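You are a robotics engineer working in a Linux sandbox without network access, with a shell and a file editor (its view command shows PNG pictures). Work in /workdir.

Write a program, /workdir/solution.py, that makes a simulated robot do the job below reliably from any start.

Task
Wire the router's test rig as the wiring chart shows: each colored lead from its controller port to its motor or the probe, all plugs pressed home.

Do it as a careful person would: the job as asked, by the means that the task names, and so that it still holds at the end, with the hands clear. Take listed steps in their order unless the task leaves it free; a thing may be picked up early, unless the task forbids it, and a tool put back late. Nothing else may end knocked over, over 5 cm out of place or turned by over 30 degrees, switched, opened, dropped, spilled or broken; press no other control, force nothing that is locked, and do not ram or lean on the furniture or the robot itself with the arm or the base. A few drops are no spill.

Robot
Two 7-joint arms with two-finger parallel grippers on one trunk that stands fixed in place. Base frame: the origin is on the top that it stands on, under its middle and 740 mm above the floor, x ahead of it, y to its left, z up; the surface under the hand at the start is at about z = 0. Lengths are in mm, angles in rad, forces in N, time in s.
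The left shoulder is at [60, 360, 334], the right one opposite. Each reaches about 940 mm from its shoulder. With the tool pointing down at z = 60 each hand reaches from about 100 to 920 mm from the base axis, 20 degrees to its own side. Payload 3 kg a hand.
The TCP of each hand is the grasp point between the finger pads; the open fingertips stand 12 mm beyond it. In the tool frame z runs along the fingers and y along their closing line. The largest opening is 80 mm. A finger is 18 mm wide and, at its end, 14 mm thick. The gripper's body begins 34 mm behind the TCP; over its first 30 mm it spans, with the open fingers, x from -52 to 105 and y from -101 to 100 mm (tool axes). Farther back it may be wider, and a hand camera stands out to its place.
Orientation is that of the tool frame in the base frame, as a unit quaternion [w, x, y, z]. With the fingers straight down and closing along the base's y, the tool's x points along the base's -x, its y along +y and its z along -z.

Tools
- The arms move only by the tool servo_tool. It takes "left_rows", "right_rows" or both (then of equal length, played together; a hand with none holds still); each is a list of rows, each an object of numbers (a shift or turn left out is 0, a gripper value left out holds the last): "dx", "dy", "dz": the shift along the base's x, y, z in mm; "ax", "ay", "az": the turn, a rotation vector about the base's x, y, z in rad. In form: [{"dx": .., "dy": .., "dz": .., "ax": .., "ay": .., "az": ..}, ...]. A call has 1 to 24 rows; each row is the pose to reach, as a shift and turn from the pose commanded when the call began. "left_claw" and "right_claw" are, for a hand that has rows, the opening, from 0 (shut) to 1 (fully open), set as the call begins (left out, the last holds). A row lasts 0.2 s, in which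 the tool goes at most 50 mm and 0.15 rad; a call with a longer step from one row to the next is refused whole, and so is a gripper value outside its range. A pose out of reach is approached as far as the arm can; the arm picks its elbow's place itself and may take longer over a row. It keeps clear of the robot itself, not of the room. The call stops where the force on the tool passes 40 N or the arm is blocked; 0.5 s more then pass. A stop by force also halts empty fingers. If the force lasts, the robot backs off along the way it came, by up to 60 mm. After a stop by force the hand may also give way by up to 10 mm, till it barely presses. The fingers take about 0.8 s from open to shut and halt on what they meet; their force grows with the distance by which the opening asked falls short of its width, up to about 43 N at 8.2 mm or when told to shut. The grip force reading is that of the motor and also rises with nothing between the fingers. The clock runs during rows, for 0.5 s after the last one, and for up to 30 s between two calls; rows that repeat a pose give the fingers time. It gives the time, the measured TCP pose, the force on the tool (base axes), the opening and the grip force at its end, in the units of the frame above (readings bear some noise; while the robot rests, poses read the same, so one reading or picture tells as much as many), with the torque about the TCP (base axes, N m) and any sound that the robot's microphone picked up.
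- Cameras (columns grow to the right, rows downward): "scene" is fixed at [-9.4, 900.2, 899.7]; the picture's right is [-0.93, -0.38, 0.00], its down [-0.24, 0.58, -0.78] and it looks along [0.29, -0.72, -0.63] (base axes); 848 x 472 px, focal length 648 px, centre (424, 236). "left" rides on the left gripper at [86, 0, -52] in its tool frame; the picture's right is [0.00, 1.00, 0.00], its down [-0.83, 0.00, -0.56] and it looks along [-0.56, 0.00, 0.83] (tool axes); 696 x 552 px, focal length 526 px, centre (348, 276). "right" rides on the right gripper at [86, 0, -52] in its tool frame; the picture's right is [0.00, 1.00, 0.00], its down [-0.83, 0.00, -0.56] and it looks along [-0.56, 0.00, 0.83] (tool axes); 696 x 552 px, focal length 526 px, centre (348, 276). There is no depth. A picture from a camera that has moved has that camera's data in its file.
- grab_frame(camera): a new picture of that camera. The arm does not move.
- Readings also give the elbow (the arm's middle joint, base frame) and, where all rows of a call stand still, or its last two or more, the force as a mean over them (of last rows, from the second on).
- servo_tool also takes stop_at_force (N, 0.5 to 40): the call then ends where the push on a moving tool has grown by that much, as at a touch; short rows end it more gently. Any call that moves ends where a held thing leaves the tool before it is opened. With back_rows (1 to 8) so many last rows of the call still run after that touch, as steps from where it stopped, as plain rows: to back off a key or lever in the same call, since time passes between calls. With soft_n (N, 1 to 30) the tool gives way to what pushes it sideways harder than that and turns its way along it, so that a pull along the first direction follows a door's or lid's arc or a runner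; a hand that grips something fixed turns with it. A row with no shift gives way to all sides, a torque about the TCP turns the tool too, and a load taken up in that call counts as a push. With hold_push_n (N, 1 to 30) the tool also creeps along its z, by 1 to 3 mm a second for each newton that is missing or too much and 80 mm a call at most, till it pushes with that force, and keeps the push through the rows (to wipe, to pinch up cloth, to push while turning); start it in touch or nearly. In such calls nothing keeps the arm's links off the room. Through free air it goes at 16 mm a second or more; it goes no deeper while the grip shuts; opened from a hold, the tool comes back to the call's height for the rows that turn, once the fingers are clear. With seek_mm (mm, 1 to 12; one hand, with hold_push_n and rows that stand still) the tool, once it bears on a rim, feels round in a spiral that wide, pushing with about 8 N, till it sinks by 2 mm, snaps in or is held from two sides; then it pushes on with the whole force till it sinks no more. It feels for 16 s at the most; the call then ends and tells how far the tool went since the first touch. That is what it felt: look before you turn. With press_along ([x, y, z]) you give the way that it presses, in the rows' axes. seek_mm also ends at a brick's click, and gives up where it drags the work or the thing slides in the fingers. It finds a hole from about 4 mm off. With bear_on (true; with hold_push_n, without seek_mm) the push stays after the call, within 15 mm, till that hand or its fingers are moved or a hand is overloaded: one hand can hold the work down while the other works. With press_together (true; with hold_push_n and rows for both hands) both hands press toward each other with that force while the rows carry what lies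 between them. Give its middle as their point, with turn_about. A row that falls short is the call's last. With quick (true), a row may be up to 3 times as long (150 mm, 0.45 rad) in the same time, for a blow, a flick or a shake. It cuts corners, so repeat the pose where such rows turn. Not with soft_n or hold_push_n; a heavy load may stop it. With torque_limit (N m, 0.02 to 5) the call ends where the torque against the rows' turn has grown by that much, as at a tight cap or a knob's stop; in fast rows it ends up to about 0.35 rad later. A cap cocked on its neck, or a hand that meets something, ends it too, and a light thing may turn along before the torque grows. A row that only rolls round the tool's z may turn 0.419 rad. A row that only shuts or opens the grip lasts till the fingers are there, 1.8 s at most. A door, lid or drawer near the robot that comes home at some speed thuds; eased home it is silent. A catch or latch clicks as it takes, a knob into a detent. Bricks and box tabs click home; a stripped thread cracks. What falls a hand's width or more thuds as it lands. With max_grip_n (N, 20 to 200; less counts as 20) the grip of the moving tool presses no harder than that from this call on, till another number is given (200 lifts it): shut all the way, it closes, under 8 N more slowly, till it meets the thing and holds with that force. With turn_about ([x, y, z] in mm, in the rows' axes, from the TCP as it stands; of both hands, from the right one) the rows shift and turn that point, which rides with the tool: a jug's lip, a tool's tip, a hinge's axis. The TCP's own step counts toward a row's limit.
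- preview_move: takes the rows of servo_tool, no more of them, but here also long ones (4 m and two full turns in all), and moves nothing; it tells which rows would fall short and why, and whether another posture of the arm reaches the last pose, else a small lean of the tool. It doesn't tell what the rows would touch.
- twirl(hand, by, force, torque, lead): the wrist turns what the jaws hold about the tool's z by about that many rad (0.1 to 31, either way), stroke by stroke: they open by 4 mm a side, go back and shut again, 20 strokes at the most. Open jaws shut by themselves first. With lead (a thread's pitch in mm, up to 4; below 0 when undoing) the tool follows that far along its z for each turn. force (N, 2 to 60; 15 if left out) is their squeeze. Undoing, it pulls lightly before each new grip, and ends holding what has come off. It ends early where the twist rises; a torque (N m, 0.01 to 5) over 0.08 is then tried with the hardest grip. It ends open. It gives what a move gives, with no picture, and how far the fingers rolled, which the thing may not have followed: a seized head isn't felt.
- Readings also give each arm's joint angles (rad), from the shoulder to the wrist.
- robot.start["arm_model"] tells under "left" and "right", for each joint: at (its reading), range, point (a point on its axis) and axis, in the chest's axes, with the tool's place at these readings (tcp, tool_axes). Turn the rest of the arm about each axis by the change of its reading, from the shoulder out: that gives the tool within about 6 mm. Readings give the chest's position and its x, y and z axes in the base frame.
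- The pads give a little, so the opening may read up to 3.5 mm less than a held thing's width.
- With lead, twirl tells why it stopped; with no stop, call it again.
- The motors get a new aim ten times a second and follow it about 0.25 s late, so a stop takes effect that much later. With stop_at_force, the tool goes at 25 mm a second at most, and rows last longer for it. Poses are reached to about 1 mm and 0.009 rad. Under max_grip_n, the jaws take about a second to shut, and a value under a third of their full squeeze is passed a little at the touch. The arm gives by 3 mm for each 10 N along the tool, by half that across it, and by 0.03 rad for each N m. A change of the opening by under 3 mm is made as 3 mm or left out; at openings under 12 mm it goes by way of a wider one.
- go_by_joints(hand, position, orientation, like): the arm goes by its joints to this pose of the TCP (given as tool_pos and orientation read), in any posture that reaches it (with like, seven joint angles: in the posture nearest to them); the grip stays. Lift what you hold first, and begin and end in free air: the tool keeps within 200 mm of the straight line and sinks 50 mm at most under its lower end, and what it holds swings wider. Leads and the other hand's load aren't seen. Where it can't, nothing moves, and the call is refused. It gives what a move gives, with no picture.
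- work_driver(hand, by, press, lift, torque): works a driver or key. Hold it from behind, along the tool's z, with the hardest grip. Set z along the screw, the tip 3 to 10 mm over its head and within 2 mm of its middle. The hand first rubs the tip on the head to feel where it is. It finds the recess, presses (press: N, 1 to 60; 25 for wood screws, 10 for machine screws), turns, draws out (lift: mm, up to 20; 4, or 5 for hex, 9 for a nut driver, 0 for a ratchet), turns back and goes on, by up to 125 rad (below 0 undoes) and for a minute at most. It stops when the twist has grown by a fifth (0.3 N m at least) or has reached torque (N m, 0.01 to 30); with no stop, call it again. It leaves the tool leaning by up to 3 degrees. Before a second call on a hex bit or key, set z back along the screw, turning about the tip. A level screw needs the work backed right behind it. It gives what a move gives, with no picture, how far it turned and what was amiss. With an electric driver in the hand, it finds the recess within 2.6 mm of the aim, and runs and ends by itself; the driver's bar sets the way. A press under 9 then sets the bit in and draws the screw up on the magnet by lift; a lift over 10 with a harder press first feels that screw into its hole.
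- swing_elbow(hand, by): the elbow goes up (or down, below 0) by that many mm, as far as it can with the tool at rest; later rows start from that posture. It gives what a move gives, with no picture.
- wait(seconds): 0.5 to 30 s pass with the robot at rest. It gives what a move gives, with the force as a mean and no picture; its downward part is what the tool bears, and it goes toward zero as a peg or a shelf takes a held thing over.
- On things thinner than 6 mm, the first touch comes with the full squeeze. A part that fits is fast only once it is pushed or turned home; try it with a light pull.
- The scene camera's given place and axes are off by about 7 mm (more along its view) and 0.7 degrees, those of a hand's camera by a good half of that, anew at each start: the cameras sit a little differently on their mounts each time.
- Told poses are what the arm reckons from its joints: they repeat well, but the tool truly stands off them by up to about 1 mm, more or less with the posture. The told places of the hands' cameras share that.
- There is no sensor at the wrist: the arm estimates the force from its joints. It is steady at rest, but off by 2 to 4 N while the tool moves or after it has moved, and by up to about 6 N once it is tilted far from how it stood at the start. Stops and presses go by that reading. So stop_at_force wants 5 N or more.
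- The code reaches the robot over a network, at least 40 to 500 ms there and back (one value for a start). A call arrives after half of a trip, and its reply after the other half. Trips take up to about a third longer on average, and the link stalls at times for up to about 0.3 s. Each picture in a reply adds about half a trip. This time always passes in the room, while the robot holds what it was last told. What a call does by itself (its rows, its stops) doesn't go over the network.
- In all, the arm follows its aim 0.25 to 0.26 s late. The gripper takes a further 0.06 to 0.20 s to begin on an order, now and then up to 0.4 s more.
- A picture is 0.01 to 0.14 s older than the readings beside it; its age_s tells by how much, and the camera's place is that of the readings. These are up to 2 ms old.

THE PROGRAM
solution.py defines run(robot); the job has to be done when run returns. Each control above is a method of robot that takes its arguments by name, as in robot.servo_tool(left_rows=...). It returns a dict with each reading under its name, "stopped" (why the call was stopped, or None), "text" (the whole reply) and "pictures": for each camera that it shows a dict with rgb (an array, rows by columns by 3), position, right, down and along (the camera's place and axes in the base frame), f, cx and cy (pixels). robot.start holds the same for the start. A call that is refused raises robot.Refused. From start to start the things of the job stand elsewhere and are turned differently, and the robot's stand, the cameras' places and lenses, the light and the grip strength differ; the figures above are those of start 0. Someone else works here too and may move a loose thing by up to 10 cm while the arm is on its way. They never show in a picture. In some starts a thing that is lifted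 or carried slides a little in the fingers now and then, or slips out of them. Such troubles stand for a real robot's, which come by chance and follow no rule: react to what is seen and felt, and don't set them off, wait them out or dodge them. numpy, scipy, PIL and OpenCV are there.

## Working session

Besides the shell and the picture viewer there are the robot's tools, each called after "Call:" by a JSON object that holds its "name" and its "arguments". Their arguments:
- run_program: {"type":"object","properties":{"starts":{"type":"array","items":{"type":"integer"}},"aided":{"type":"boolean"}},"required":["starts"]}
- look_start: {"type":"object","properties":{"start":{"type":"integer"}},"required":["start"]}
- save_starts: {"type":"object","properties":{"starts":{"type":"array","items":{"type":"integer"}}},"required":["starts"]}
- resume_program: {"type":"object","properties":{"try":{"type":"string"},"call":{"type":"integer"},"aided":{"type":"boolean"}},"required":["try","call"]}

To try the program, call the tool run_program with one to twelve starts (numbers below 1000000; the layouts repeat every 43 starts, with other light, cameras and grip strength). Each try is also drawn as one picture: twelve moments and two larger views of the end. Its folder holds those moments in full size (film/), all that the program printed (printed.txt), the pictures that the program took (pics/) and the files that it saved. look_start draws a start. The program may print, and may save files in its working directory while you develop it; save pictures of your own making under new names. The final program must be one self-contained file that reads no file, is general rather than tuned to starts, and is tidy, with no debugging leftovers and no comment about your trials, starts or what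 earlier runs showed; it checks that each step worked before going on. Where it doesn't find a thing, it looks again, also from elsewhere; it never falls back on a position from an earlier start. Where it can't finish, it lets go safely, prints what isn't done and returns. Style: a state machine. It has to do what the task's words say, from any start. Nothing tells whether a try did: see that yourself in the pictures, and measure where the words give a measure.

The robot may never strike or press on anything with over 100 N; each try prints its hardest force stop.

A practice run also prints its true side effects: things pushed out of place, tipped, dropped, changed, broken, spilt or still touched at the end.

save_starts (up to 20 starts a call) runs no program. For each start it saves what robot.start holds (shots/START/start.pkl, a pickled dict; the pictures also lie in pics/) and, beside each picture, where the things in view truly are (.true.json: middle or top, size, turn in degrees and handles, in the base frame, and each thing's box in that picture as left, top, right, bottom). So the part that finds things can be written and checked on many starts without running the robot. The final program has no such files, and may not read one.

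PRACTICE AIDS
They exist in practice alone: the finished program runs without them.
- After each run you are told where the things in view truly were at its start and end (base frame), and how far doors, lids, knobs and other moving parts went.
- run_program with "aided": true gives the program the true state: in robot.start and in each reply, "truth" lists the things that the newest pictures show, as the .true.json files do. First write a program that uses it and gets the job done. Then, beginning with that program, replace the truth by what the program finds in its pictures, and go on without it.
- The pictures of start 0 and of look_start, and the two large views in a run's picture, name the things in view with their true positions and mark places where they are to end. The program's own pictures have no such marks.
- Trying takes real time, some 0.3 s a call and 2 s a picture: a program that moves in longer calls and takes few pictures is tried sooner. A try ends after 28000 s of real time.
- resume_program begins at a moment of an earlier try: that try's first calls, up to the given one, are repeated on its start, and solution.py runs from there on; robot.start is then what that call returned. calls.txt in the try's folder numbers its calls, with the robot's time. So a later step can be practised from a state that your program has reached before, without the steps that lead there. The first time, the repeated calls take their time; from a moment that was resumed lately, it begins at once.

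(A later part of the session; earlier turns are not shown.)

Call:
{"name": "run_program", "arguments": {"starts": [103,104,106,107,109,110,111,112,113,114,116,117], "aided": true}}

```text
start 103: the program ran to its end; ended at 680 s after 446 calls; force stops 0; side effects: none; picture: runs/048_start103/film.png
truly, at the start (base frame, mm): green lead middle [260.0, -131.0, 3.0]; green plug middle [246.0, 177.0, 8.0], turned 3.0 degrees; yellow lead middle [327.0, -50.0, 3.0]; yellow plug middle [370.0, 255.0, 7.0], turned -8.0 degrees; red lead middle [394.0, -116.0, 4.0]; red plug middle [446.0, 188.0, 8.0], turned -4.0 degrees; blue lead middle [423.0, -26.0, 3.0]; blue plug middle [416.0, 277.0, 8.0], turned -3.0 degrees; blue plug middle [394.0, -328.0, 8.0], turned 171.0 degrees; wiring chart middle [725.0, -25.0, 133.0], turned -92.0 degrees
truly, at the end (base frame, mm): green lead middle [313.0, 151.0, 20.0]; green plug middle [458.0, 305.0, 46.0], turned -90.0 degrees; green plug middle [458.0, -4.0, 46.0], turned -90.0 degrees; yellow lead middle [306.0, -150.0, 20.0]; yellow plug middle [458.0, -108.0, 46.0], turned -90.0 degrees; yellow plug middle [458.0, -240.0, 46.0], turned -90.0 degrees; red lead middle [338.0, -157.0, 19.0]; red plug middle [458.0, 48.0, 46.0], turned -90.0 degrees; red plug middle [458.0, -365.0, 46.0], turned -90.0 degrees; blue lead middle [402.0, 59.0, 17.0]; blue plug middle [458.0, 180.0, 46.0], turned -90.0 degrees; blue plug middle [458.0, -57.0, 46.0], turned -89.0 degrees
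 bEx bSbx+ yE yEx ySbx+ rEx rSbx+ bEx bSbx+ yCx ySx+ gE gSx+ gSx+ rS+ | t=679.3 real 1418

start 104: the program ran to its end; ended at 2074 s after 1139 calls; force stops 0; side effects: none; picture: runs/048_start104/film.png
truly, at the start (base frame, mm): green lead middle [203.0, -63.0, 3.0]; green plug middle [227.0, 244.0, 8.0], turned -4.0 degrees; green plug middle [180.0, -371.0, 8.0], turned 176.0 degrees; yellow lead middle [405.0, 75.0, 3.0]; yellow plug middle [373.0, 382.0, 7.0], turned 7.0 degrees; yellow plug middle [431.0, -231.0, 7.0], turned -175.0 degrees; red lead middle [359.0, -96.0, 4.0]; red plug middle [445.0, 198.0, 8.0], turned -22.0 degrees; red plug middle [306.0, -399.0, 8.0], turned 173.0 degrees; blue lead middle [367.0, -24.0, 5.0]; blue plug middle [416.0, 279.0, 8.0], turned -15.0 degrees; blue plug middle [364.0, -331.0, 8.0], turned -178.0 degrees; wiring chart middle [718.0, -66.0, 133.0], turned -91.0 degrees; insulating tape middle [690.0, -610.0, 10.0], turned -90.0 degrees; calculator middle [680.0, 530.0, 10.0], turned -102.0 degrees
truly, at the end (base frame, mm): green lead middle [316.0, 144.0, 22.0]; green plug middle [457.0, 304.0, 46.0], turned -88.0 degrees; green plug middle [457.0, -4.0, 46.0], turned -91.0 degrees; yellow lead middle [303.0, -117.0, 19.0]; yellow plug middle [457.0, -240.0, 45.0], turned -81.0 degrees; yellow plug middle [446.0, -88.0, 8.0], turned 59.0 degrees; red lead middle [343.0, -156.0, 19.0]; red plug middle [458.0, 48.0, 46.0], turned -90.0 degrees; red plug middle [458.0, -365.0, 46.0], turned -90.0 degrees; blue lead middle [303.0, 102.0, 15.0]; blue plug middle [371.0, 183.0, 10.0], turned 117.0 degrees; blue plug middle [458.0, 180.0, 47.0], turned -90.0 degrees
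Not done: the yellow lead is not plugged into the controller's PROBE port.
Not done: the blue lead is not plugged into the controller's Z port.
 bSbx+ yS+ rEx bSb+ rSbx+ ?@172 rS!INSE@190 ?@212 rS+ yC!GRAS@250 ?@263 gSx+ ?@297 gSbx+ ?y@339 yCx!GRAS@351 ?y@372 yCx ?y@405 yC ?@433 yCx!WITH@442 bCe yCx!WITH@472 bCx!WITH@482 bSx!INSP@489 ?b@508 CLEAR_WAY(yc)@511!PULL@516 ?b@544 bS+ yE yS+ bR1 bEe bR-1 bR-1 bR-1 bSe ?@799 bR1 ?@833 bSe CLEAR_WAY(ym)@861!PULL@866 bS!WITH@890 bR-1 ?@923 bR1 ?@957 ySx+ ?@992 bR-1 ?@1026 bR-1 ?@1059 bSe ?@1090 bCe bSxe | t=2074.1 real 4375

start 106: the program ran to its end; ended at 707 s after 422 calls; force stops 0; side effects: none; picture: runs/048_start106/film.png
truly, at the start (base frame, mm): green lead middle [279.0, -163.0, 3.0]; green plug middle [264.0, 145.0, 8.0], turned 3.0 degrees; green plug middle [293.0, -471.0, 8.0], turned -177.0 degrees; yellow lead middle [342.0, 3.0, 3.0]; yellow plug middle [377.0, 309.0, 7.0], turned -3.0 degrees; yellow plug middle [306.0, -303.0, 7.0], turned 175.0 degrees; red lead middle [360.0, -102.0, 4.0]; red plug middle [317.0, 198.0, 8.0], turned 1.0 degrees; red plug middle [401.0, -404.0, 8.0], turned -172.0 degrees; blue lead middle [450.0, 104.0, 3.0]; blue plug middle [446.0, -204.0, 8.0], turned 179.0 degrees; wiring chart middle [722.0, -95.0, 133.0], turned -89.0 degrees
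truly, at the end (base frame, mm): green lead middle [315.0, 139.0, 20.0]; green plug middle [458.0, 305.0, 46.0], turned -90.0 degrees; green plug middle [458.0, -4.0, 46.0], turned -90.0 degrees; yellow lead middle [331.0, -105.0, 24.0]; yellow plug middle [458.0, -108.0, 46.0], turned -90.0 degrees; yellow plug middle [458.0, -240.0, 46.0], turned -90.0 degrees; red lead middle [338.0, -155.0, 19.0]; red plug middle [458.0, 47.0, 46.0], turned -89.0 degrees; red plug middle [458.0, -365.0, 46.0], turned -90.0 degrees; blue lead middle [310.0, 77.0, 18.0]; blue plug middle [458.0, 180.0, 46.0], turned -90.0 degrees; blue plug middle [458.0, -56.0, 46.0], turned -90.0 degrees
 rSbx+ bEx!WITH@66 bR-1!WITH@76 gE bEx!WITH@111 gR1!WITH@121 gS+ bE bEx bSbx+ yE ySbx+ gSx+ bS+ ySbx+ rE rS+ | t=706.0 real 1425

start 107: the program ran to its end; ended at 736 s after 453 calls; force stops 0; side effects: none; picture: runs/048_start107/film.png
truly, at the start (base frame, mm): green lead middle [209.0, -90.0, 3.0]; green plug middle [211.0, 218.0, 8.0], turned 0.0 degrees; green plug middle [208.0, -398.0, 8.0], turned 180.0 degrees; yellow lead middle [422.0, 77.0, 4.0]; yellow plug middle [391.0, 381.0, 7.0], turned 4.0 degrees; yellow plug middle [435.0, -227.0, 7.0], turned 175.0 degrees; red lead middle [317.0, -93.0, 3.0]; red plug middle [347.0, 214.0, 8.0], turned -5.0 degrees; red plug middle [288.0, -399.0, 8.0], turned 175.0 degrees; blue lead middle [419.0, 61.0, 3.0]; blue plug middle [436.0, 360.0, 8.0], turned 14.0 degrees; blue plug middle [384.0, -236.0, 8.0], turned -172.0 degrees; wiring chart middle [715.0, 16.0, 133.0], turned -91.0 degrees
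truly, at the end (base frame, mm): green lead middle [313.0, 148.0, 22.0]; green plug middle [458.0, 305.0, 47.0], turned -90.0 degrees; green plug middle [458.0, -4.0, 47.0], turned -90.0 degrees; yellow lead middle [359.0, -90.0, 27.0]; yellow plug middle [457.0, -107.0, 47.0], turned -92.0 degrees; yellow plug middle [458.0, -240.0, 46.0], turned 90.0 degrees; red lead middle [341.0, -150.0, 18.0]; red plug middle [458.0, 48.0, 46.0], turned -90.0 degrees; red plug middle [458.0, -365.0, 46.0], turned -91.0 degrees; blue lead middle [311.0, 70.0, 17.0]; blue plug middle [458.0, 180.0, 46.0], turned -90.0 degrees; blue plug middle [458.0, -56.0, 46.0], turned -90.0 degrees
 bE bSbx+ yS+ RESEAT(yc)@114-@120+ rSbx+ yEx ySbx+ bE rE rS+ bR-1!WITH@314 bS+ gCx gSbx+ gCx gSx+ | t=735.1 real 1504

start 109: the program ran to its end; ended at 684 s after 429 calls; force stops 0; side effects: none; picture: runs/048_start109/film.png
truly, at the start (base frame, mm): green lead middle [302.0, -94.0, 3.0]; green plug middle [258.0, 211.0, 8.0], turned 8.0 degrees; green plug middle [345.0, -399.0, 8.0], turned -172.0 degrees; yellow lead middle [347.0, 141.0, 3.0]; yellow plug middle [393.0, 445.0, 7.0], turned -8.0 degrees; yellow plug middle [302.0, -163.0, 8.0], turned 169.0 degrees; red lead middle [430.0, -48.0, 3.0]; red plug middle [426.0, 258.0, 8.0], turned 1.0 degrees; red plug middle [425.0, -352.0, 8.0], turned -174.0 degrees; blue lead middle [400.0, 47.0, 4.0]; blue plug middle [351.0, 350.0, 8.0], turned 21.0 degrees; blue plug middle [451.0, -255.0, 8.0], turned -166.0 degrees; wiring chart middle [727.0, 7.0, 133.0], turned -90.0 degrees
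truly, at the end (base frame, mm): green lead middle [329.0, 155.0, 23.0]; green plug middle [458.0, 355.0, 47.0], turned -89.0 degrees; green plug middle [458.0, 46.0, 46.0], turned -89.0 degrees; yellow lead middle [324.0, -59.0, 21.0]; yellow plug middle [458.0, -58.0, 46.0], turned -91.0 degrees; yellow plug middle [458.0, -190.0, 46.0], turned -91.0 degrees; red lead middle [338.0, -107.0, 18.0]; red plug middle [458.0, 98.0, 46.0], turned -89.0 degrees; red plug middle [458.0, -315.0, 46.0], turned -90.0 degrees; blue lead middle [320.0, 132.0, 19.0]; blue plug middle [458.0, 230.0, 46.0], turned -90.0 degrees; blue plug middle [458.0, -6.0, 46.0], turned -89.0 degrees
 gSx+ bEx bSbx!CARR@92 bS+ ySbx+ yE ySbx+ rEx rSbx+ bSx+ rE rSbx+ gE!INSP@357 gE!INSP@370 gCx gS+ | t=683.7 real 1496

start 110: the program ran to its end; ended at 662 s after 385 calls; force stops 0; side effects: none; picture: runs/048_start110/film.png
truly, at the start (base frame, mm): green lead middle [376.0, 74.0, 3.0]; green plug middle [392.0, 381.0, 8.0], turned -3.0 degrees; green plug middle [360.0, -234.0, 8.0], turned 177.0 degrees; yellow lead middle [319.0, -90.0, 3.0]; yellow plug middle [274.0, 215.0, 7.0], turned 9.0 degrees; yellow plug middle [366.0, -394.0, 7.0], turned -171.0 degrees; red lead middle [421.0, -183.0, 4.0]; red plug middle [413.0, 121.0, 8.0], turned -6.0 degrees; red plug middle [431.0, -488.0, 8.0], turned -179.0 degrees; blue lead middle [429.0, 63.0, 3.0]; blue plug middle [457.0, 366.0, 8.0], turned -4.0 degrees; blue plug middle [406.0, -238.0, 8.0], turned -172.0 degrees; wiring chart middle [728.0, 22.0, 133.0], turned -88.0 degrees
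truly, at the end (base frame, mm): green lead middle [313.0, 153.0, 19.0]; green plug middle [458.0, 305.0, 46.0], turned -90.0 degrees; green plug middle [458.0, -4.0, 46.0], turned -90.0 degrees; yellow lead middle [301.0, -167.0, 20.0]; yellow plug middle [458.0, -108.0, 46.0], turned -90.0 degrees; yellow plug middle [458.0, -240.0, 46.0], turned -90.0 degrees; red lead middle [341.0, -159.0, 17.0]; red plug middle [458.0, 48.0, 46.0], turned -90.0 degrees; red plug middle [458.0, -365.0, 46.0], turned -90.0 degrees; blue lead middle [388.0, 107.0, 22.0]; blue plug middle [458.0, 180.0, 46.0], turned -90.0 degrees; blue plug middle [458.0, -56.0, 46.0], turned -90.0 degrees
 gSbx+ bEx bSbx+ ySbx+ rE rEx rS+ yE ?@247 yS+ rS+ bE bSx+ gS+ | t=661.4 real 1215

start 111: the program ran to its end; ended at 762 s after 473 calls; force stops 0; side effects: none; picture: runs/048_start111/film.png
truly, at the start (base frame, mm): green lead middle [264.0, -171.0, 3.0]; green plug middle [315.0, 128.0, 8.0], turned -8.0 degrees; green plug middle [259.0, -476.0, 8.0], turned -176.0 degrees; yellow lead middle [276.0, -19.0, 4.0]; yellow plug middle [196.0, 276.0, 7.0], turned 11.0 degrees; yellow plug middle [331.0, -317.0, 8.0], turned -179.0 degrees; red lead middle [370.0, -184.0, 3.0]; red plug middle [365.0, 125.0, 8.0], turned 1.0 degrees; red plug middle [377.0, -491.0, 8.0], turned -179.0 degrees; blue lead middle [398.0, -90.0, 3.0]; blue plug middle [392.0, 218.0, 8.0], turned 1.0 degrees; blue plug middle [404.0, -398.0, 8.0], turned -179.0 degrees; wiring chart middle [719.0, -44.0, 133.0], turned -87.0 degrees; calculator middle [680.0, 480.0, 10.0], turned -102.0 degrees
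truly, at the end (base frame, mm): green lead middle [319.0, 73.0, 22.0]; green plug middle [458.0, 255.0, 47.0], turned -90.0 degrees; green plug middle [458.0, -54.0, 46.0], turned -90.0 degrees; yellow lead middle [302.0, -222.0, 20.0]; yellow plug middle [458.0, -158.0, 46.0], turned -90.0 degrees; yellow plug middle [458.0, -290.0, 46.0], turned -89.0 degrees; red lead middle [339.0, -204.0, 19.0]; red plug middle [458.0, -2.0, 46.0], turned -89.0 degrees; red plug middle [458.0, -415.0, 46.0], turned -91.0 degrees; blue lead middle [317.0, 27.0, 18.0]; blue plug middle [458.0, 130.0, 46.0], turned -91.0 degrees; blue plug middle [458.0, -106.0, 46.0], turned -89.0 degrees
 rS+ bE bS+ bEx bSbx+ ?g@186 gE ?@220 gS+ ySx+ ?@281 ySbx+ gR1x rS+ gR-1x gR1 gR-1x gSx+ | t=761.4 real 1740

start 112: the program ran to its end; ended at 735 s after 441 calls; force stops 0; side effects: none; picture: runs/048_start112/film.png
truly, at the start (base frame, mm): green lead middle [219.0, -175.0, 3.0]; green plug middle [251.0, 131.0, 8.0], turned -6.0 degrees; green plug middle [186.0, -482.0, 8.0], turned 174.0 degrees; yellow lead middle [299.0, -80.0, 3.0]; yellow plug middle [277.0, 227.0, 7.0], turned 4.0 degrees; yellow plug middle [321.0, -387.0, 7.0], turned -176.0 degrees; red lead middle [421.0, -125.0, 3.0]; red plug middle [435.0, 179.0, 8.0], turned 1.0 degrees; red plug middle [369.0, -423.0, 8.0], turned 174.0 degrees; blue lead middle [380.0, -60.0, 4.0]; blue plug middle [339.0, 246.0, 8.0], turned 8.0 degrees; blue plug middle [435.0, -363.0, 8.0], turned -168.0 degrees; wiring chart middle [721.0, -110.0, 133.0], turned -93.0 degrees
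truly, at the end (base frame, mm): green lead middle [312.0, 103.0, 22.0]; green plug middle [458.0, 255.0, 46.0], turned -89.0 degrees; green plug middle [457.0, -54.0, 47.0], turned -91.0 degrees; yellow lead middle [303.0, -210.0, 20.0]; yellow plug middle [457.0, -158.0, 46.0], turned -91.0 degrees; yellow plug middle [458.0, -290.0, 46.0], turned -90.0 degrees; red lead middle [339.0, -207.0, 19.0]; red plug middle [458.0, -2.0, 47.0], turned -89.0 degrees; red plug middle [458.0, -415.0, 46.0], turned -90.0 degrees; blue lead middle [311.0, 9.0, 19.0]; blue plug middle [458.0, 130.0, 46.0], turned -91.0 degrees; blue plug middle [458.0, -106.0, 46.0], turned -90.0 degrees
 ?@43 rEx rSbx+ bE bSbx+ ySbx+ bSbx+ yE ?@246 yS+ rE rS+ gCx gSbx+ gE gSx+ | t=734.2 real 1517

start 113: the program ran to its end; ended at 673 s after 361 calls; force stops 0; side effects: none; picture: runs/048_start113/film.png
truly, at the start (base frame, mm): green lead middle [358.0, -138.0, 4.0]; green plug middle [316.0, 166.0, 8.0], turned 7.0 degrees; green plug middle [401.0, -441.0, 8.0], turned -172.0 degrees; yellow lead middle [262.0, 57.0, 3.0]; yellow plug middle [280.0, -251.0, 7.0], turned -177.0 degrees; red lead middle [353.0, -44.0, 3.0]; red plug middle [353.0, 264.0, 8.0], turned 0.0 degrees; red plug middle [352.0, -350.0, 8.0], turned -179.0 degrees; blue lead middle [398.0, 31.0, 3.0]; blue plug middle [395.0, 339.0, 8.0], turned 1.0 degrees; blue plug middle [403.0, -277.0, 8.0], turned -179.0 degrees; wiring chart middle [716.0, -1.0, 133.0], turned -90.0 degrees
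truly, at the end (base frame, mm): green lead middle [315.0, 143.0, 20.0]; green plug middle [458.0, 305.0, 47.0], turned -90.0 degrees; green plug middle [458.0, -4.0, 46.0], turned -90.0 degrees; yellow lead middle [302.0, -172.0, 20.0]; yellow plug middle [458.0, -108.0, 46.0], turned -90.0 degrees; yellow plug middle [458.0, -240.0, 46.0], turned -90.0 degrees; red lead middle [339.0, -158.0, 19.0]; red plug middle [458.0, 48.0, 46.0], turned -89.0 degrees; red plug middle [458.0, -365.0, 47.0], turned -90.0 degrees; blue lead middle [308.0, 69.0, 18.0]; blue plug middle [458.0, 180.0, 46.0], turned -90.0 degrees; blue plug middle [458.0, -56.0, 46.0], turned -90.0 degrees
 rSbx+ gE bEx bSbx+ gS+ ySx+ ySbx+ gSx+ rS+ bE bEe bS+ | t=672.1 real 1323

start 114: the program ran to its end; ended at 635 s after 392 calls; force stops 0; side effects: none; picture: runs/048_start114/film.png
truly, at the start (base frame, mm): green lead middle [201.0, -30.0, 3.0]; green plug middle [222.0, -338.0, 8.0], turned -176.0 degrees; yellow lead middle [270.0, 83.0, 3.0]; yellow plug middle [287.0, -224.0, 7.0], turned -177.0 degrees; red lead middle [414.0, -113.0, 3.0]; red plug middle [422.0, 195.0, 8.0], turned -1.0 degrees; red plug middle [406.0, -421.0, 8.0], turned 179.0 degrees; blue lead middle [387.0, -20.0, 3.0]; blue plug middle [406.0, 288.0, 8.0], turned -3.0 degrees; blue plug middle [369.0, -327.0, 8.0], turned 177.0 degrees; wiring chart middle [723.0, -3.0, 133.0], turned -87.0 degrees
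truly, at the end (base frame, mm): green lead middle [314.0, 144.0, 20.0]; green plug middle [458.0, 305.0, 46.0], turned -90.0 degrees; green plug middle [458.0, -4.0, 46.0], turned -90.0 degrees; yellow lead middle [301.0, -178.0, 19.0]; yellow plug middle [458.0, -108.0, 46.0], turned -90.0 degrees; yellow plug middle [457.0, -240.0, 46.0], turned -90.0 degrees; red lead middle [339.0, -157.0, 18.0]; red plug middle [458.0, 48.0, 46.0], turned -90.0 degrees; red plug middle [458.0, -365.0, 46.0], turned -91.0 degrees; blue lead middle [308.0, 57.0, 19.0]; blue plug middle [458.0, 180.0, 46.0], turned -90.0 degrees; blue plug middle [458.0, -56.0, 46.0], turned -90.0 degrees
 bSbx+ rEx rSbx+ ySbx+ ySbx+ bE bS+ rE rS+ gCx gSbx+ gCx gSbx+ | t=634.9 real 1280

start 116: the program ran to its end; ended at 717 s after 398 calls; force stops 0; side effects: none; picture: runs/048_start116/film.png
truly, at the start (base frame, mm): green lead middle [234.0, -51.0, 4.0]; green plug middle [254.0, 255.0, 8.0], turned -2.0 degrees; yellow lead middle [246.0, 62.0, 3.0]; yellow plug middle [200.0, 360.0, 7.0], turned -2.0 degrees; yellow plug middle [296.0, -236.0, 7.0], turned -172.0 degrees; red lead middle [357.0, -81.0, 3.0]; red plug middle [323.0, 225.0, 8.0], turned 6.0 degrees; red plug middle [389.0, -386.0, 8.0], turned -174.0 degrees; blue lead middle [371.0, -20.0, 4.0]; blue plug middle [419.0, 281.0, 8.0], turned -9.0 degrees; blue plug middle [325.0, -320.0, 8.0], turned -179.0 degrees; wiring chart middle [714.0, 43.0, 133.0], turned -89.0 degrees; calculator middle [680.0, 630.0, 10.0], turned -102.0 degrees
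truly, at the end (base frame, mm): green lead middle [313.0, 254.0, 20.0]; green plug middle [458.0, 405.0, 45.0], turned -90.0 degrees; green plug middle [458.0, 96.0, 46.0], turned -90.0 degrees; yellow lead middle [301.0, -79.0, 21.0]; yellow plug middle [457.0, -8.0, 47.0], turned -90.0 degrees; yellow plug middle [458.0, -140.0, 46.0], turned -90.0 degrees; red lead middle [338.0, -56.0, 19.0]; red plug middle [458.0, 148.0, 46.0], turned -90.0 degrees; red plug middle [458.0, -265.0, 46.0], turned -91.0 degrees; blue lead middle [313.0, 140.0, 17.0]; blue plug middle [458.0, 280.0, 47.0], turned -90.0 degrees; blue plug middle [458.0, 44.0, 46.0], turned -90.0 degrees
 bSbx+ rSbx+ bE!WITH@104 bR1!WITH@117 gCx gSbx+ ySbx+ rSbx+ bCx bSx+ gE ?@317 gS+ yCx ySx+ | t=715.6 real 1449

start 117: the program ran to its end; ended at 732 s after 420 calls; force stops 0; side effects: none; picture: runs/048_start117/film.png
truly, at the start (base frame, mm): green lead middle [213.0, 0.0, 3.0]; green plug middle [184.0, 307.0, 8.0], turned 5.0 degrees; green plug middle [242.0, -306.0, 8.0], turned -175.0 degrees; yellow lead middle [328.0, -16.0, 3.0]; yellow plug middle [310.0, 290.0, 7.0], turned -4.0 degrees; yellow plug middle [373.0, -320.0, 7.0], turned -171.0 degrees; red lead middle [303.0, -128.0, 4.0]; red plug middle [359.0, 142.0, 8.0], turned -43.0 degrees; red plug middle [371.0, -422.0, 8.0], turned -169.0 degrees; blue lead middle [445.0, 108.0, 3.0]; blue plug middle [462.0, 415.0, 8.0], turned -3.0 degrees; blue plug middle [428.0, -200.0, 8.0], turned 177.0 degrees; wiring chart middle [718.0, -37.0, 133.0], turned -90.0 degrees
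truly, at the end (base frame, mm): green lead middle [313.0, 148.0, 21.0]; green plug middle [458.0, 305.0, 46.0], turned -90.0 degrees; green plug middle [458.0, -4.0, 46.0], turned -90.0 degrees; yellow lead middle [304.0, -166.0, 18.0]; yellow plug middle [458.0, -108.0, 46.0], turned -90.0 degrees; yellow plug middle [457.0, -240.0, 46.0], turned -90.0 degrees; red lead middle [337.0, -158.0, 22.0]; red plug middle [458.0, 47.0, 46.0], turned -88.0 degrees; red plug middle [458.0, -365.0, 46.0], turned -91.0 degrees; blue lead middle [310.0, 70.0, 18.0]; blue plug middle [458.0, 180.0, 47.0], turned -90.0 degrees; blue plug middle [458.0, -56.0, 46.0], turned -90.0 degrees
 rSx+ bEx bSbx+ ySbx+ gEx gSx+ yE ?@230 yS+ rSx rS+ bE bSx+ gCx gSx+ | t=731.6 real 1513
```

```bash
cd /workdir; ls dev dev/src; wc -l dev/src/*; cat runs/048_start104/log.txt | cut -c1-220 | head -150
```

```text
dev:
ba0.py
base0.py
build.sh
cam.py
core.py
devlog.py
e1.py
e2.py
e3.py
e30.py
e31.py
e32.py
e33.py
e4.py
e5.py
ed.py
exp.sh
g.png
g2.png
gaps.pkl
grid.py
last.sh
layouts.py
ld.py
lg.py
m0.png
m1.png
m2.png
m3.png
mkrig.py
mont.py
mounts12.pkl
mounts12b.pkl
rs.sh
seq.py
src
src_024
src_026
src_029
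src_032
src_033
src_037
src_039
src_048
t10.py
t11.py
t12.py
t13.py
t14.py
t15.py
t16.py
t17.py
t18.py
t19.py
t20.py
t21.py
t41.py
t5.py
t6.py
t7.py
t8.py
t9.py
t_col.py
t_cross.py
t_edge.py
t_edge2.py
t_edge3.py
t_find.py
t_hand.py
t_held.py
t_held2.py
t_held3.py
t_held4.py
t_near.py
t_order.py
t_plan.py
t_rigs.py
t_seat.py
t_seat2.py
t_shape.py
tail_collect.py
tail_log.py
top.py
unused.py
vis.py
x1.py
x2.py
x3.py
x4.py
x5.py
x6.py
x7.py
x_chart.py

dev/src:
a_head.py
b_camera.py
c_rig.py
d_plugs.py
e_arm.py
f_plan.py
g_job.py
  118 dev/src/a_head.py
   94 dev/src/b_camera.py
  245 dev/src/c_rig.py
  346 dev/src/d_plugs.py
  222 dev/src/e_arm.py
  410 dev/src/f_plan.py
  412 dev/src/g_job.py
 1847 total
== LOCATE_RIG call 0
   #1 servo t=2.5 l n=5 [421.1, 230.8, 359.4] F [0.1, -1.0, -0.7] w 80.0 j [0.2, -0.5, 0.1, 2.5, 0.1, 1.2, 0.3]   
   #1 servo t=2.5 r n=5 [420.2, -230.0, 359.2] F [0.4, -1.4, -1.2] w 80.0 j [0.2, -0.5, 0.1, 2.5, 0.1, 1.2, 0.3]   
   #2 servo t=3.9 l n=4 [384.4, 179.3, 221.4] F [-0.3, 0.7, 1.7] w 80.0 j [0.2, -0.4, 0.3, 2.8, 0.1, 0.6, 0.4]   
   #2 servo t=3.9 r n=4 [385.4, -179.6, 220.4] F [0.7, -1.7, -1.0] w 80.0 j [0.3, -0.4, 0.3, 2.8, 0.1, 0.6, 0.4]   
   #3 pic left
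   #4 pic right
   #5 servo t=6.5 l n=3 [429.2, 270.3, 134.8] F [-1.3, -1.0, -0.6] w 80.0 j [0.1, -0.1, 0.2, 2.9, -0.0, 0.3, 0.3]   
   #5 servo t=6.5 r n=3 [429.7, -269.6, 134.9] F [0.3, -0.2, -0.6] w 80.0 j [0.1, -0.1, 0.2, 2.9, -0.0, 0.3, 0.3]   
   #6 pic left
   #7 pic right
   #8 servo t=8.8 l n=6 [419.5, 229.9, 134.5] F [-0.2, -0.5, 1.7] w 80.0 j [0.1, -0.1, 0.3, 2.8, 0.1, 0.4, 1.0]   
   #8 servo t=8.8 r n=6 [420.4, -229.1, 134.7] F [1.3, -1.6, -1.0] w 80.0 j [0.1, -0.1, 0.3, 2.8, 0.0, 0.4, 1.0]   
   #9 pic left
   #10 pic right
   #11 servo t=12.1 l n=11 [419.2, 199.9, 133.8] F [-0.2, -0.1, 0.7] w 80.0 j [0.2, -0.0, 0.3, 2.8, 0.0, 0.4, -0.3]   
   #11 servo t=12.1 r n=11 [420.0, -199.6, 134.7] F [0.4, -0.7, -0.6] w 80.0 j [0.2, -0.0, 0.2, 2.7, 0.0, 0.4, -0.3]   
   #12 pic left
   #13 pic right
   #14 servo t=14.3 l n=6 [489.5, 230.7, 170.4] F [-1.3, -1.5, 1.2] w 80.0 j [0.1, 0.1, 0.2, 2.4, 0.1, 0.9, 0.2]   
   #14 servo t=14.3 r n=6 [490.2, -229.8, 169.4] F [-0.1, -0.8, -2.5] w 80.0 j [0.1, 0.1, 0.2, 2.4, 0.1, 0.9, 0.2]   
   #15 pic left
   #16 pic right
   #17 servo t=16.4 l n=5 [429.7, 170.4, 200.0] F [-0.2, -0.8, 1.7] w 80.0 j [0.2, -0.2, 0.3, 2.7, 0.1, 0.7, -0.1]   
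   #17 servo t=16.4 r n=5 [430.1, -170.2, 199.8] F [0.8, -1.7, -0.6] w 80.0 j [0.2, -0.2, 0.3, 2.7, 0.1, 0.7, -0.1]   
   #18 pic left
   #19 pic right
  rig {'left': array([-2.88,  2.41, -8.01,  4.02,  1.39, -3.55]), 'right': array([-1.44, -4.08, -4.11, -6.08, -2.83,  9.19])} [474.73   0.     0.  ] -0.0008025672987642605 [('X', False, [474.4, -365.5, 45.9]), ('PROBE', 
== READ_CHART call 19
   #20 servo t=19.8 l n=4 [420.1, 160.3, 280.2] F [-2.2, -0.1, 0.2] w 80.0 j [0.2, -0.5, 0.4, 2.9, 0.2, 0.3, 0.1]   
   #20 servo t=19.8 r n=4 [419.9, -159.6, 280.4] F [0.1, -1.1, -0.1] w 80.0 j [0.2, -0.5, 0.4, 2.9, 0.2, 0.3, 0.1]   
   #21 pic left
   #22 pic right
   #23 servo t=22.7 l n=10 [429.9, 301.0, 329.9] F [0.1, -0.9, 0.1] w 80.0 j [0.4, -0.6, -0.2, 2.6, -0.1, 1.1, -1.3]   
   #23 servo t=22.7 r n=10 [430.2, -300.1, 329.4] F [0.2, -0.4, -1.8] w 80.0 j [0.4, -0.6, -0.3, 2.6, -0.1, 1.1, -1.3]   
   #24 servo t=25.7 l n=12 [414.7, 375.4, 379.7] F [-1.1, -0.4, -0.3] w 80.0 j [0.7, -1.1, -0.8, 2.7, -0.4, 1.0, -2.8]   
   #24 servo t=25.7 r n=12 [415.0, -374.6, 379.9] F [0.6, -0.5, -1.4] w 80.0 j [0.7, -1.1, -0.8, 2.7, -0.4, 1.1, -2.8]   
== SURVEY call 24
   #25 pic left
   #26 pic right
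  scene r(305,-401 h-97 s0.9) g(176,-372 h-94 s0.9) r(445,197 h69 s0.9) b(416,278 h75 s0.9) y(429,-233 h-84 s0.9) g(226,242 h83 s0.8) b(361,-333 h-85 s0.7) y(374,382 h98 s0.5)  filled 00000000
  truth g(227,244,8 h86 t90) g(180,-371,8 h-94 t90) y(373,382,7 h97 t90) y(431,-231,7 h-85 t90) r(445,198,8 h68 t89) r(306,-399,8 h-97 t90) b(416,279,8 h75 t88) b(364,-331,8 h-88 t90)
== PLAN call 26
   #27 servo t=29.4 l n=6 [399.8, 620.6, 400.7] F [0.6, -0.6, 1.6] w 80.0 j [0.4, -0.7, -0.8, 2.4, -0.6, 1.3, -2.7]   
   #27 servo t=29.4 r n=6 [399.8, -620.0, 399.6] F [1.6, 0.5, -0.7] w 80.0 j [0.4, -0.8, -0.8, 2.4, -0.6, 1.3, -2.7]   
  grasp SIDES left b(361.9,-333.8,7.5 h-85 p-0.00 r0.00 s0.70) [ 361.58 -330.83   16.  ] lean -0.20 cost 10 -> the controller's Z port 
== INSPECT call 29
   #31 servo t=38.1 l n=20 [383.4, -133.3, 234.0] F [0.0, 0.0, 1.2] w 31.6 j [0.8, 0.2, 0.2, 2.0, -0.1, 0.9, -0.6]   
   #32 servo t=40.5 l n=9 [361.9, -330.8, 85.2] F [-0.7, -0.2, 0.9] w 31.6 j [1.1, 1.0, 0.1, 1.2, -0.1, 1.0, -0.3]   
   #33 pic left
  grasp SIDES left b(363.6,-332.2,7.5 h-88 p-0.00 r0.00 s0.96) [ 363.52 -329.16   16.  ] lean -0.20 cost 10 -> the controller's Z port b(416,279,8 h75 t88) b(364,-331,8 h-88 t90)
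== GRASP call 33
   #34 servo t=42.3 l n=2 [363.2, -329.1, 86.1] F [0.1, -1.1, -0.5] w 31.6 j [1.0, 0.9, 0.2, 1.5, -0.1, 0.6, -0.3]   
   #35 servo t=45.1 l n=11 [363.9, -328.9, 32.6] F [-1.5, -0.6, 1.2] w 31.6 j [1.0, 1.0, 0.2, 1.4, -0.1, 0.6, -0.3] {'stop_at_force': 12}  
   #36 servo t=47.3 l n=8 [363.3, -328.9, 15.5] F [-0.2, 0.5, 0.8] w 31.6 j [1.0, 1.0, 0.2, 1.4, -0.1, 0.6, -0.4] {'stop_at_force': 6}  
   #37 servo t=48.3 l n=1 [363.2, -328.9, 15.5] F [-1.0, 0.5, 0.5] w 19.6 j [1.0, 1.0, 0.2, 1.4, -0.1, 0.6, -0.4]   
== CARRY call 37
   #38 servo t=49.6 l n=4 [363.3, -329.4, 80.2] F [-0.6, -1.1, -0.5] w 19.6 j [1.0, 0.9, 0.2, 1.5, -0.1, 0.6, -0.4]   
   #40 servo t=53.1 l n=14 [420.3, -56.0, 80.3] F [-1.0, -1.5, 1.0] w 19.6 j [1.3, 0.5, -0.4, 2.3, 0.0, 0.3, 0.9]   
== MEASURE call 40
   #41 servo t=54.1 l n=2 [420.2, -56.2, 53.9] F [-1.5, -0.2, 0.6] w 19.6 j [1.3, 0.5, -0.4, 2.3, 0.1, 0.2, 0.9]   
   #42 pic left
  held b(423.5,-56.2,45.9 h-0 p-0.00 r0.00 s0.96) in tool [-1.61  0.    8.49] was [-1.61  0.    8.49] b(436,334,8 h73 t90) b(422,-56,46 h-1 t90)
== INSERT call 42
   #43 servo t=55.2 l n=1 [437.4, -55.9, 53.9] F [-1.2, 0.2, 0.5] w 19.6 j [1.2, 0.5, -0.4, 2.2, 0.1, 0.3, 0.9]   
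   #44 servo t=56.3 l n=3 [443.8, -56.0, 54.4] F [-1.5, -1.0, 0.4] w 19.6 j [1.2, 0.5, -0.4, 2.2, 0.1, 0.3, 0.9] {'stop_at_force': 9}  
   #45 servo t=60.4 l n=2 [456.2, -56.4, 54.4] F [-3.9, -0.1, 1.1] w 19.4 j [1.2, 0.6, -0.3, 2.2, 0.1, 0.3, 0.8] {'hold_push_n': 24, 'seek_mm': 5} stopped in row 2 (left hand): it sank and bears again, or is held from tw
== PRESS call 45
   #46 servo t=61.7 l n=4 [456.3, -56.5, 54.5] F [-21.7, 4.8, 5.8] w 19.4 j [1.2, 0.6, -0.3, 2.2, 0.1, 0.3, 0.8] {'hold_push_n': 20}  
  depth 10.7
== RELEASE call 46
   #47 servo t=63.1 l n=1 [456.3, -56.4, 54.4] F [-2.2, -0.3, 1.3] w 31.4 j [1.2, 0.6, -0.3, 2.2, 0.1, 0.3, 0.8]   
   #48 servo t=64.3 l n=3 [442.4, -55.9, 79.1] F [-0.5, 0.0, -0.9] w 31.4 j [1.2, 0.5, -0.4, 2.2, 0.1, 0.3, 0.9]   
== SURVEY call 48
   #50 servo t=69.0 l n=20 [414.7, 231.3, 317.5] F [-1.4, -1.1, 1.1] w 31.4 j [1.1, -0.8, -0.7, 2.7, -0.8, 1.0, -1.1]   
   #51 servo t=71.4 l n=9 [414.7, 374.8, 380.4] F [-0.5, -1.1, 0.4] w 31.4 j [1.0, -1.4, -0.9, 2.7, -0.8, 1.3, -2.5]   
   #52 go_by t=73.3 l n=0 [414.7, 374.8, 380.2] F [-1.9, -0.2, 1.5] w 31.4 j [0.3, -0.9, -0.5, 2.7, -0.0, 1.0, -3.1]   
   #54 servo t=76.2 r n=11 [414.4, -374.1, 379.7] F [-0.1, -1.0, 0.0] w 80.0 j [0.7, -1.1, -0.7, 2.7, -0.4, 1.0, -2.8]   
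   #55 pic left
   #56 pic right
  scene r(305,-402 h-97 s0.9) g(177,-373 h-94 s0.9) r(445,197 h68 s0.9) b(438,334 h62 s0.9) y(429,-234 h-85 s0.9) g(227,243 h82 s0.8) y(374,382 h96 s0.7)  filled 00010000
  truth g(227,244,8 h86 t90) g(180,-371,8 h-94 t90) y(373,382,8 h98 t90) y(431,-231,7 h-85 t90) r(445,198,8 h68 t88) r(306,-399,8 h-97 t90) b(437,335,8 h62 t89) b(458,-56,46 h0 t89)
== PLAN call 56
   #57 servo t=79.9 l n=6 [399.9, 620.4, 400.8] F [-0.9, -0.7, 0.8] w 31.4 j [-0.0, -0.5, -0.5, 2.4, -0.3, 1.2, -2.9]   
   #57 servo t=79.9 r n=6 [399.6, -620.0, 399.7] F [1.3, 0.6, -0.9] w 80.0 j [0.4, -0.7, -0.8, 2.4, -0.6, 1.3, -2.7]   
  grasp SIDES left y(374.5,382.2,7.5 h96 p-0.00 r0.00 s0.70) [374.8  379.19  16.  ] lean 0.20 cost 16 -> the controller's PROBE port 
== INSPECT call 59
   #61 servo t=86.4 l n=15 [374.6, 379.1, 85.4] F [-1.3, -0.3, 1.5] w 27.4 j [-0.2, -0.0, 0.1, 2.9, -0.7, 0.3, -0.9]   
   #62 pic left
  grasp SIDES left y(373.2,381.8,7.5 h97 p-0.00 r0.00 s0.95) [373.61 378.83  16.  ] lean 0.20 cost 16 -> the controller's PROBE port y(373,382,8 h98 t90) y(431,-231,7 h-85 t90)
== GRASP call 62
   #63 servo t=87.8 l n=1 [373.0, 378.5, 85.3] F [-1.0, -0.4, 2.3] w 27.4 j [-0.2, -0.0, 0.1, 2.9, -0.7, 0.3, -0.9]   
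   #64 servo t=90.6 l n=11 [373.6, 378.5, 31.8] F [-0.5, -1.2, 1.9] w 27.4 j [-0.1, 0.2, -0.0, 2.8, -1.1, 0.2, -0.5] {'stop_at_force': 12}  
   #65 servo t=92.4 l n=6 [373.6, 379.0, 16.5] F [0.4, 0.0, 1.4] w 27.4 j [-0.2, 0.3, -0.0, 2.8, -1.3, 0.2, -0.4] {'stop_at_force': 6}  
   #66 servo t=93.5 l n=1 [373.5, 379.1, 16.4] F [0.6, 0.3, 1.3] w 13.6 j [-0.2, 0.3, -0.0, 2.8, -1.3, 0.2, -0.4]   
== CARRY call 66
   #67 servo t=94.9 l n=4 [373.5, 379.4, 79.9] F [-0.3, -1.1, 0.5] w 13.6 j [-0.2, -0.0, 0.1, 2.9, -0.7, 0.3, -0.8]   
   #69 servo t=99.7 l n=20 [421.0, -108.1, 79.7] F [-2.0, 0.4, 0.4] w 13.6 j [0.4, 0.6, 0.6, 2.1, -0.9, 0.6, -1.6]   
   #70 servo t=100.5 l n=1 [420.9, -108.0, 79.7] F [-2.0, 0.1, 0.6] w 13.6 j [0.4, 0.6, 0.6, 2.1, -0.9, 0.6, -1.6]   
== MEASURE call 70
   #71 servo t=101.4 l n=2 [420.7, -108.3, 55.4] F [-1.2, 0.7, 0.1] w 13.6 j [0.4, 0.6, 0.5, 2.1, -0.9, 0.5, -1.5]   
   #72 pic left
  held y(423.5,-108.4,46.4 h-0 p0.00 r0.00 s0.95) in tool [ 0.96 -0.    9.38] was [ 0.96 -0.    9.38] y(423,-108,47 h0 t90) y(396,-251,8 h65 t90)
== INSERT call 72
   #73 servo t=102.4 l n=1 [437.9, -107.7, 55.1] F [-1.4, -0.6, 0.1] w 13.6 j [0.4, 0.7, 0.5, 2.0, -0.9, 0.6, -1.6]   
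   #74 servo t=103.6 l n=3 [444.6, -108.1, 55.2] F [-1.5, 0.1, -0.8] w 13.6 j [0.4, 0.7, 0.5, 2.0, -0.9, 0.6, -1.6] {'stop_at_force': 9}  
   #75 servo t=108.1 l n=2 [455.7, -108.2, 54.6] F [-2.3, -0.1, 2.1] w 13.6 j [0.4, 0.7, 0.5, 2.0, -0.9, 0.6, -1.6] {'hold_push_n': 24, 'seek_mm': 5} stopped in row 2 (left hand): it sank and bears again, or is held from
== PRESS call 75
   #76 servo t=109.5 l n=4 [455.9, -108.4, 54.6] F [-20.2, 5.7, 5.7] w 13.6 j [0.4, 0.7, 0.5, 2.0, -0.9, 0.6, -1.6] {'hold_push_n': 20}  
  depth 9.8
== RELEASE call 76
   #77 servo t=110.9 l n=1 [455.8, -108.3, 54.5] F [-2.0, -0.4, 1.4] w 26.8 j [0.4, 0.7, 0.5, 2.0, -0.9, 0.6, -1.6]   
   #78 servo t=112.0 l n=3 [444.1, -107.9, 79.1] F [-0.4, -0.6, 0.7] w 26.8 j [0.3, 0.6, 0.6, 2.0, -0.8, 0.6, -1.6]   
== SURVEY call 78
   #80 servo t=116.1 l n=17 [414.6, 375.2, 380.4] F [-2.4, 0.3, 0.0] w 26.8 j [-0.1, -0.8, -0.1, 2.7, 0.3, 1.0, -3.4]   
   #82 servo t=119.0 r n=11 [414.3, -374.6, 379.6] F [-0.7, -2.2, -1.3] w 80.0 j [0.7, -1.0, -0.7, 2.7, -0.4, 1.0, -2.8]   
   #83 pic left
   #84 pic right
  scene r(305,-402 h-97 s0.9) g(177,-372 h-94 s0.9) r(454,196 h86 s0.9) b(411,76 h48 s0.9) g(227,241 h82 s0.8) y(394,-252 h-115 s0.8)  filled 00110000
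  truth g(227,242,8 h84 t90) g(180,-371,8 h-94 t90) y(458,-108,46 h0 t90) y(396,-251,8 h65 t90) r(454,197,8 h86 t90) r(306,-400,8 h-97 t90) b(410,79,10 h46 t83) b(458,-56,46 h0 t90)
== PLAN call 84
   #85 servo t=122.8 l n=6 [399.4, 620.2, 400.9] F [0.4, -0.6, 0.9] w 26.8 j [-0.5, -0.5, -0.1, 2.4, -0.1, 1.1, -3.1]   
   #85 servo t=122.8 r n=6 [399.3, -619.7, 399.7] F [1.1, -0.1, -0.4] w 80.0 j [0.4, -0.7, -0.8, 2.4, -0.6, 1.3, -2.7]   
  grasp ENDS right r(454.6,196.5,7.5 h86 p-0.00 r0.00 s0.90) [447.19 196.97  22.61] lean 0.28 cost 35 -> the controller's X port 
== INSPECT call 87
   #89 servo t=131.9 r n=20 [387.2, 119.9, 208.8] F [-0.4, -0.9, -0.6] w 41.0 j [1.0, 0.2, 0.0, 2.2, -0.4, 0.7, -1.7]   
   #90 servo t=133.7 r n=6 [386.4, 197.2, 84.4] F [0.8, 0.4, -0.2] w 41.0 j [1.1, 0.6, 0.0, 1.9, -0.5, 0.6, -1.6]   
   #91 pic right
  grasp ENDS right r(452.9,197.1,7.5 h86 p-0.00 r0.00 s0.96) [445.41 197.62  22.61] lean 0.28 cost 35 -> the controller's X port r(454,197,8 h86 t90) r(306,-400,8 h-97 t90)
== GRASP call 91
   #92 servo t=135.4 r n=3 [444.4, 198.4, 83.8] F [-1.2, -0.9, -0.4] w 41.0 j [1.0, 0.7, 0.0, 1.8, -0.5, 0.6, -1.7]   
   #93 servo t=138.0 r n=10 [445.6, 197.3, 39.0] F [-1.1, 0.5, 0.8] w 41.0 j [1.0, 0.8, -0.0, 1.8, -0.5, 0.5, -1.7] {'stop_at_force': 12}  
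   #94 servo t=140.2 r n=8 [445.8, 197.8, 22.5] F [-0.1, -0.9, 0.2] w 41.0 j [1.0, 0.8, -0.0, 1.7, -0.5, 0.5, -1.7] {'stop_at_force': 6}  
   #95 servo t=141.2 r n=1 [445.7, 197.8, 22.6] F [0.0, -0.9, 0.1] w 31.0 j [1.0, 0.8, -0.0, 1.7, -0.5, 0.5, -1.7]   
== SET_DOWN call 95
   #96 servo t=142.3 r n=3 [420.5, 196.6, 70.0] F [1.7, -0.5, -1.0] w 31.0 j [1.0, 0.7, -0.0, 1.8, -0.5, 0.5, -1.7]   
   #99 servo t=145.7 r n=8 [343.6, 196.1, 69.7] F [0.2, -1.0, -0.9] w 31.0 j [1.0, 0.6, 0.1, 2.0, -0.6, 0.4, -1.8]   
   #100 servo t=146.7 r n=2 [343.4, 197.0, 32.6] F [1.3, -1.5, 0.5] w 31.0 j [1.1, 0.7, -0.0, 2.0, -0.6, 0.3, -1.7]   
   #101 servo t=148.1 r n=4 [343.7, 196.2, 23.1] F [-0.1, -2.2, 2.5] w 31.0 j [1.1, 0.7, -0.0, 2.0, -0.6, 0.3, -1.7] {'stop_at_force': 6}  
== RELEASE call 101
   #102 servo t=149.4 r n=1 [343.5, 196.1, 22.6] F [-0.6, -2.0, 2.4] w 40.8 j [1.1, 0.7, -0.0, 2.0, -0.6, 0.3, -1.7]   
== SURVEY call 102
   #103 servo t=150.8 r n=3 [343.8, 195.8, 78.6] F [0.2, -0.8, 0.1] w 41.0 j [1.1, 0.6, 0.0, 2.0, -0.6, 0.4, -1.8]   
   #105 servo t=155.4 r n=20 [414.2, -374.3, 380.5] F [-0.6, -0.5, -0.7] w 41.0 j [0.5, -0.9, -0.6, 2.7, -0.2, 1.0, -3.0]   
   #107 servo t=158.3 l n=11 [414.5, 374.7, 380.5] F [-2.6, 1.3, 0.7] w 26.8 j [-0.0, -0.8, -0.1, 2.7, 0.3, 1.0, -3.4]   
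   #108 pic left
   #109 pic right
  scene r(303,-407 h-95 s0.9) g(177,-372 h-94 s0.9) r(352,197 h103 s0.9) b(420,59 h8 s0.9) y(393,-252 h-117 s0.8) g(227,241 h82 s0.8)  filled 00110000
  truth g(227,242,8 h84 t90) g(180,-371,8 h-94 t90) y(458,-108,46 h0 t90) y(395,-250,8 h65 t90) r(352,198,8 h104 t88) r(304,-405,8 h-96 t90) b(422,54,14 h7 t98) b(458,-56,46 h0 t90)
== PLAN call 109
```

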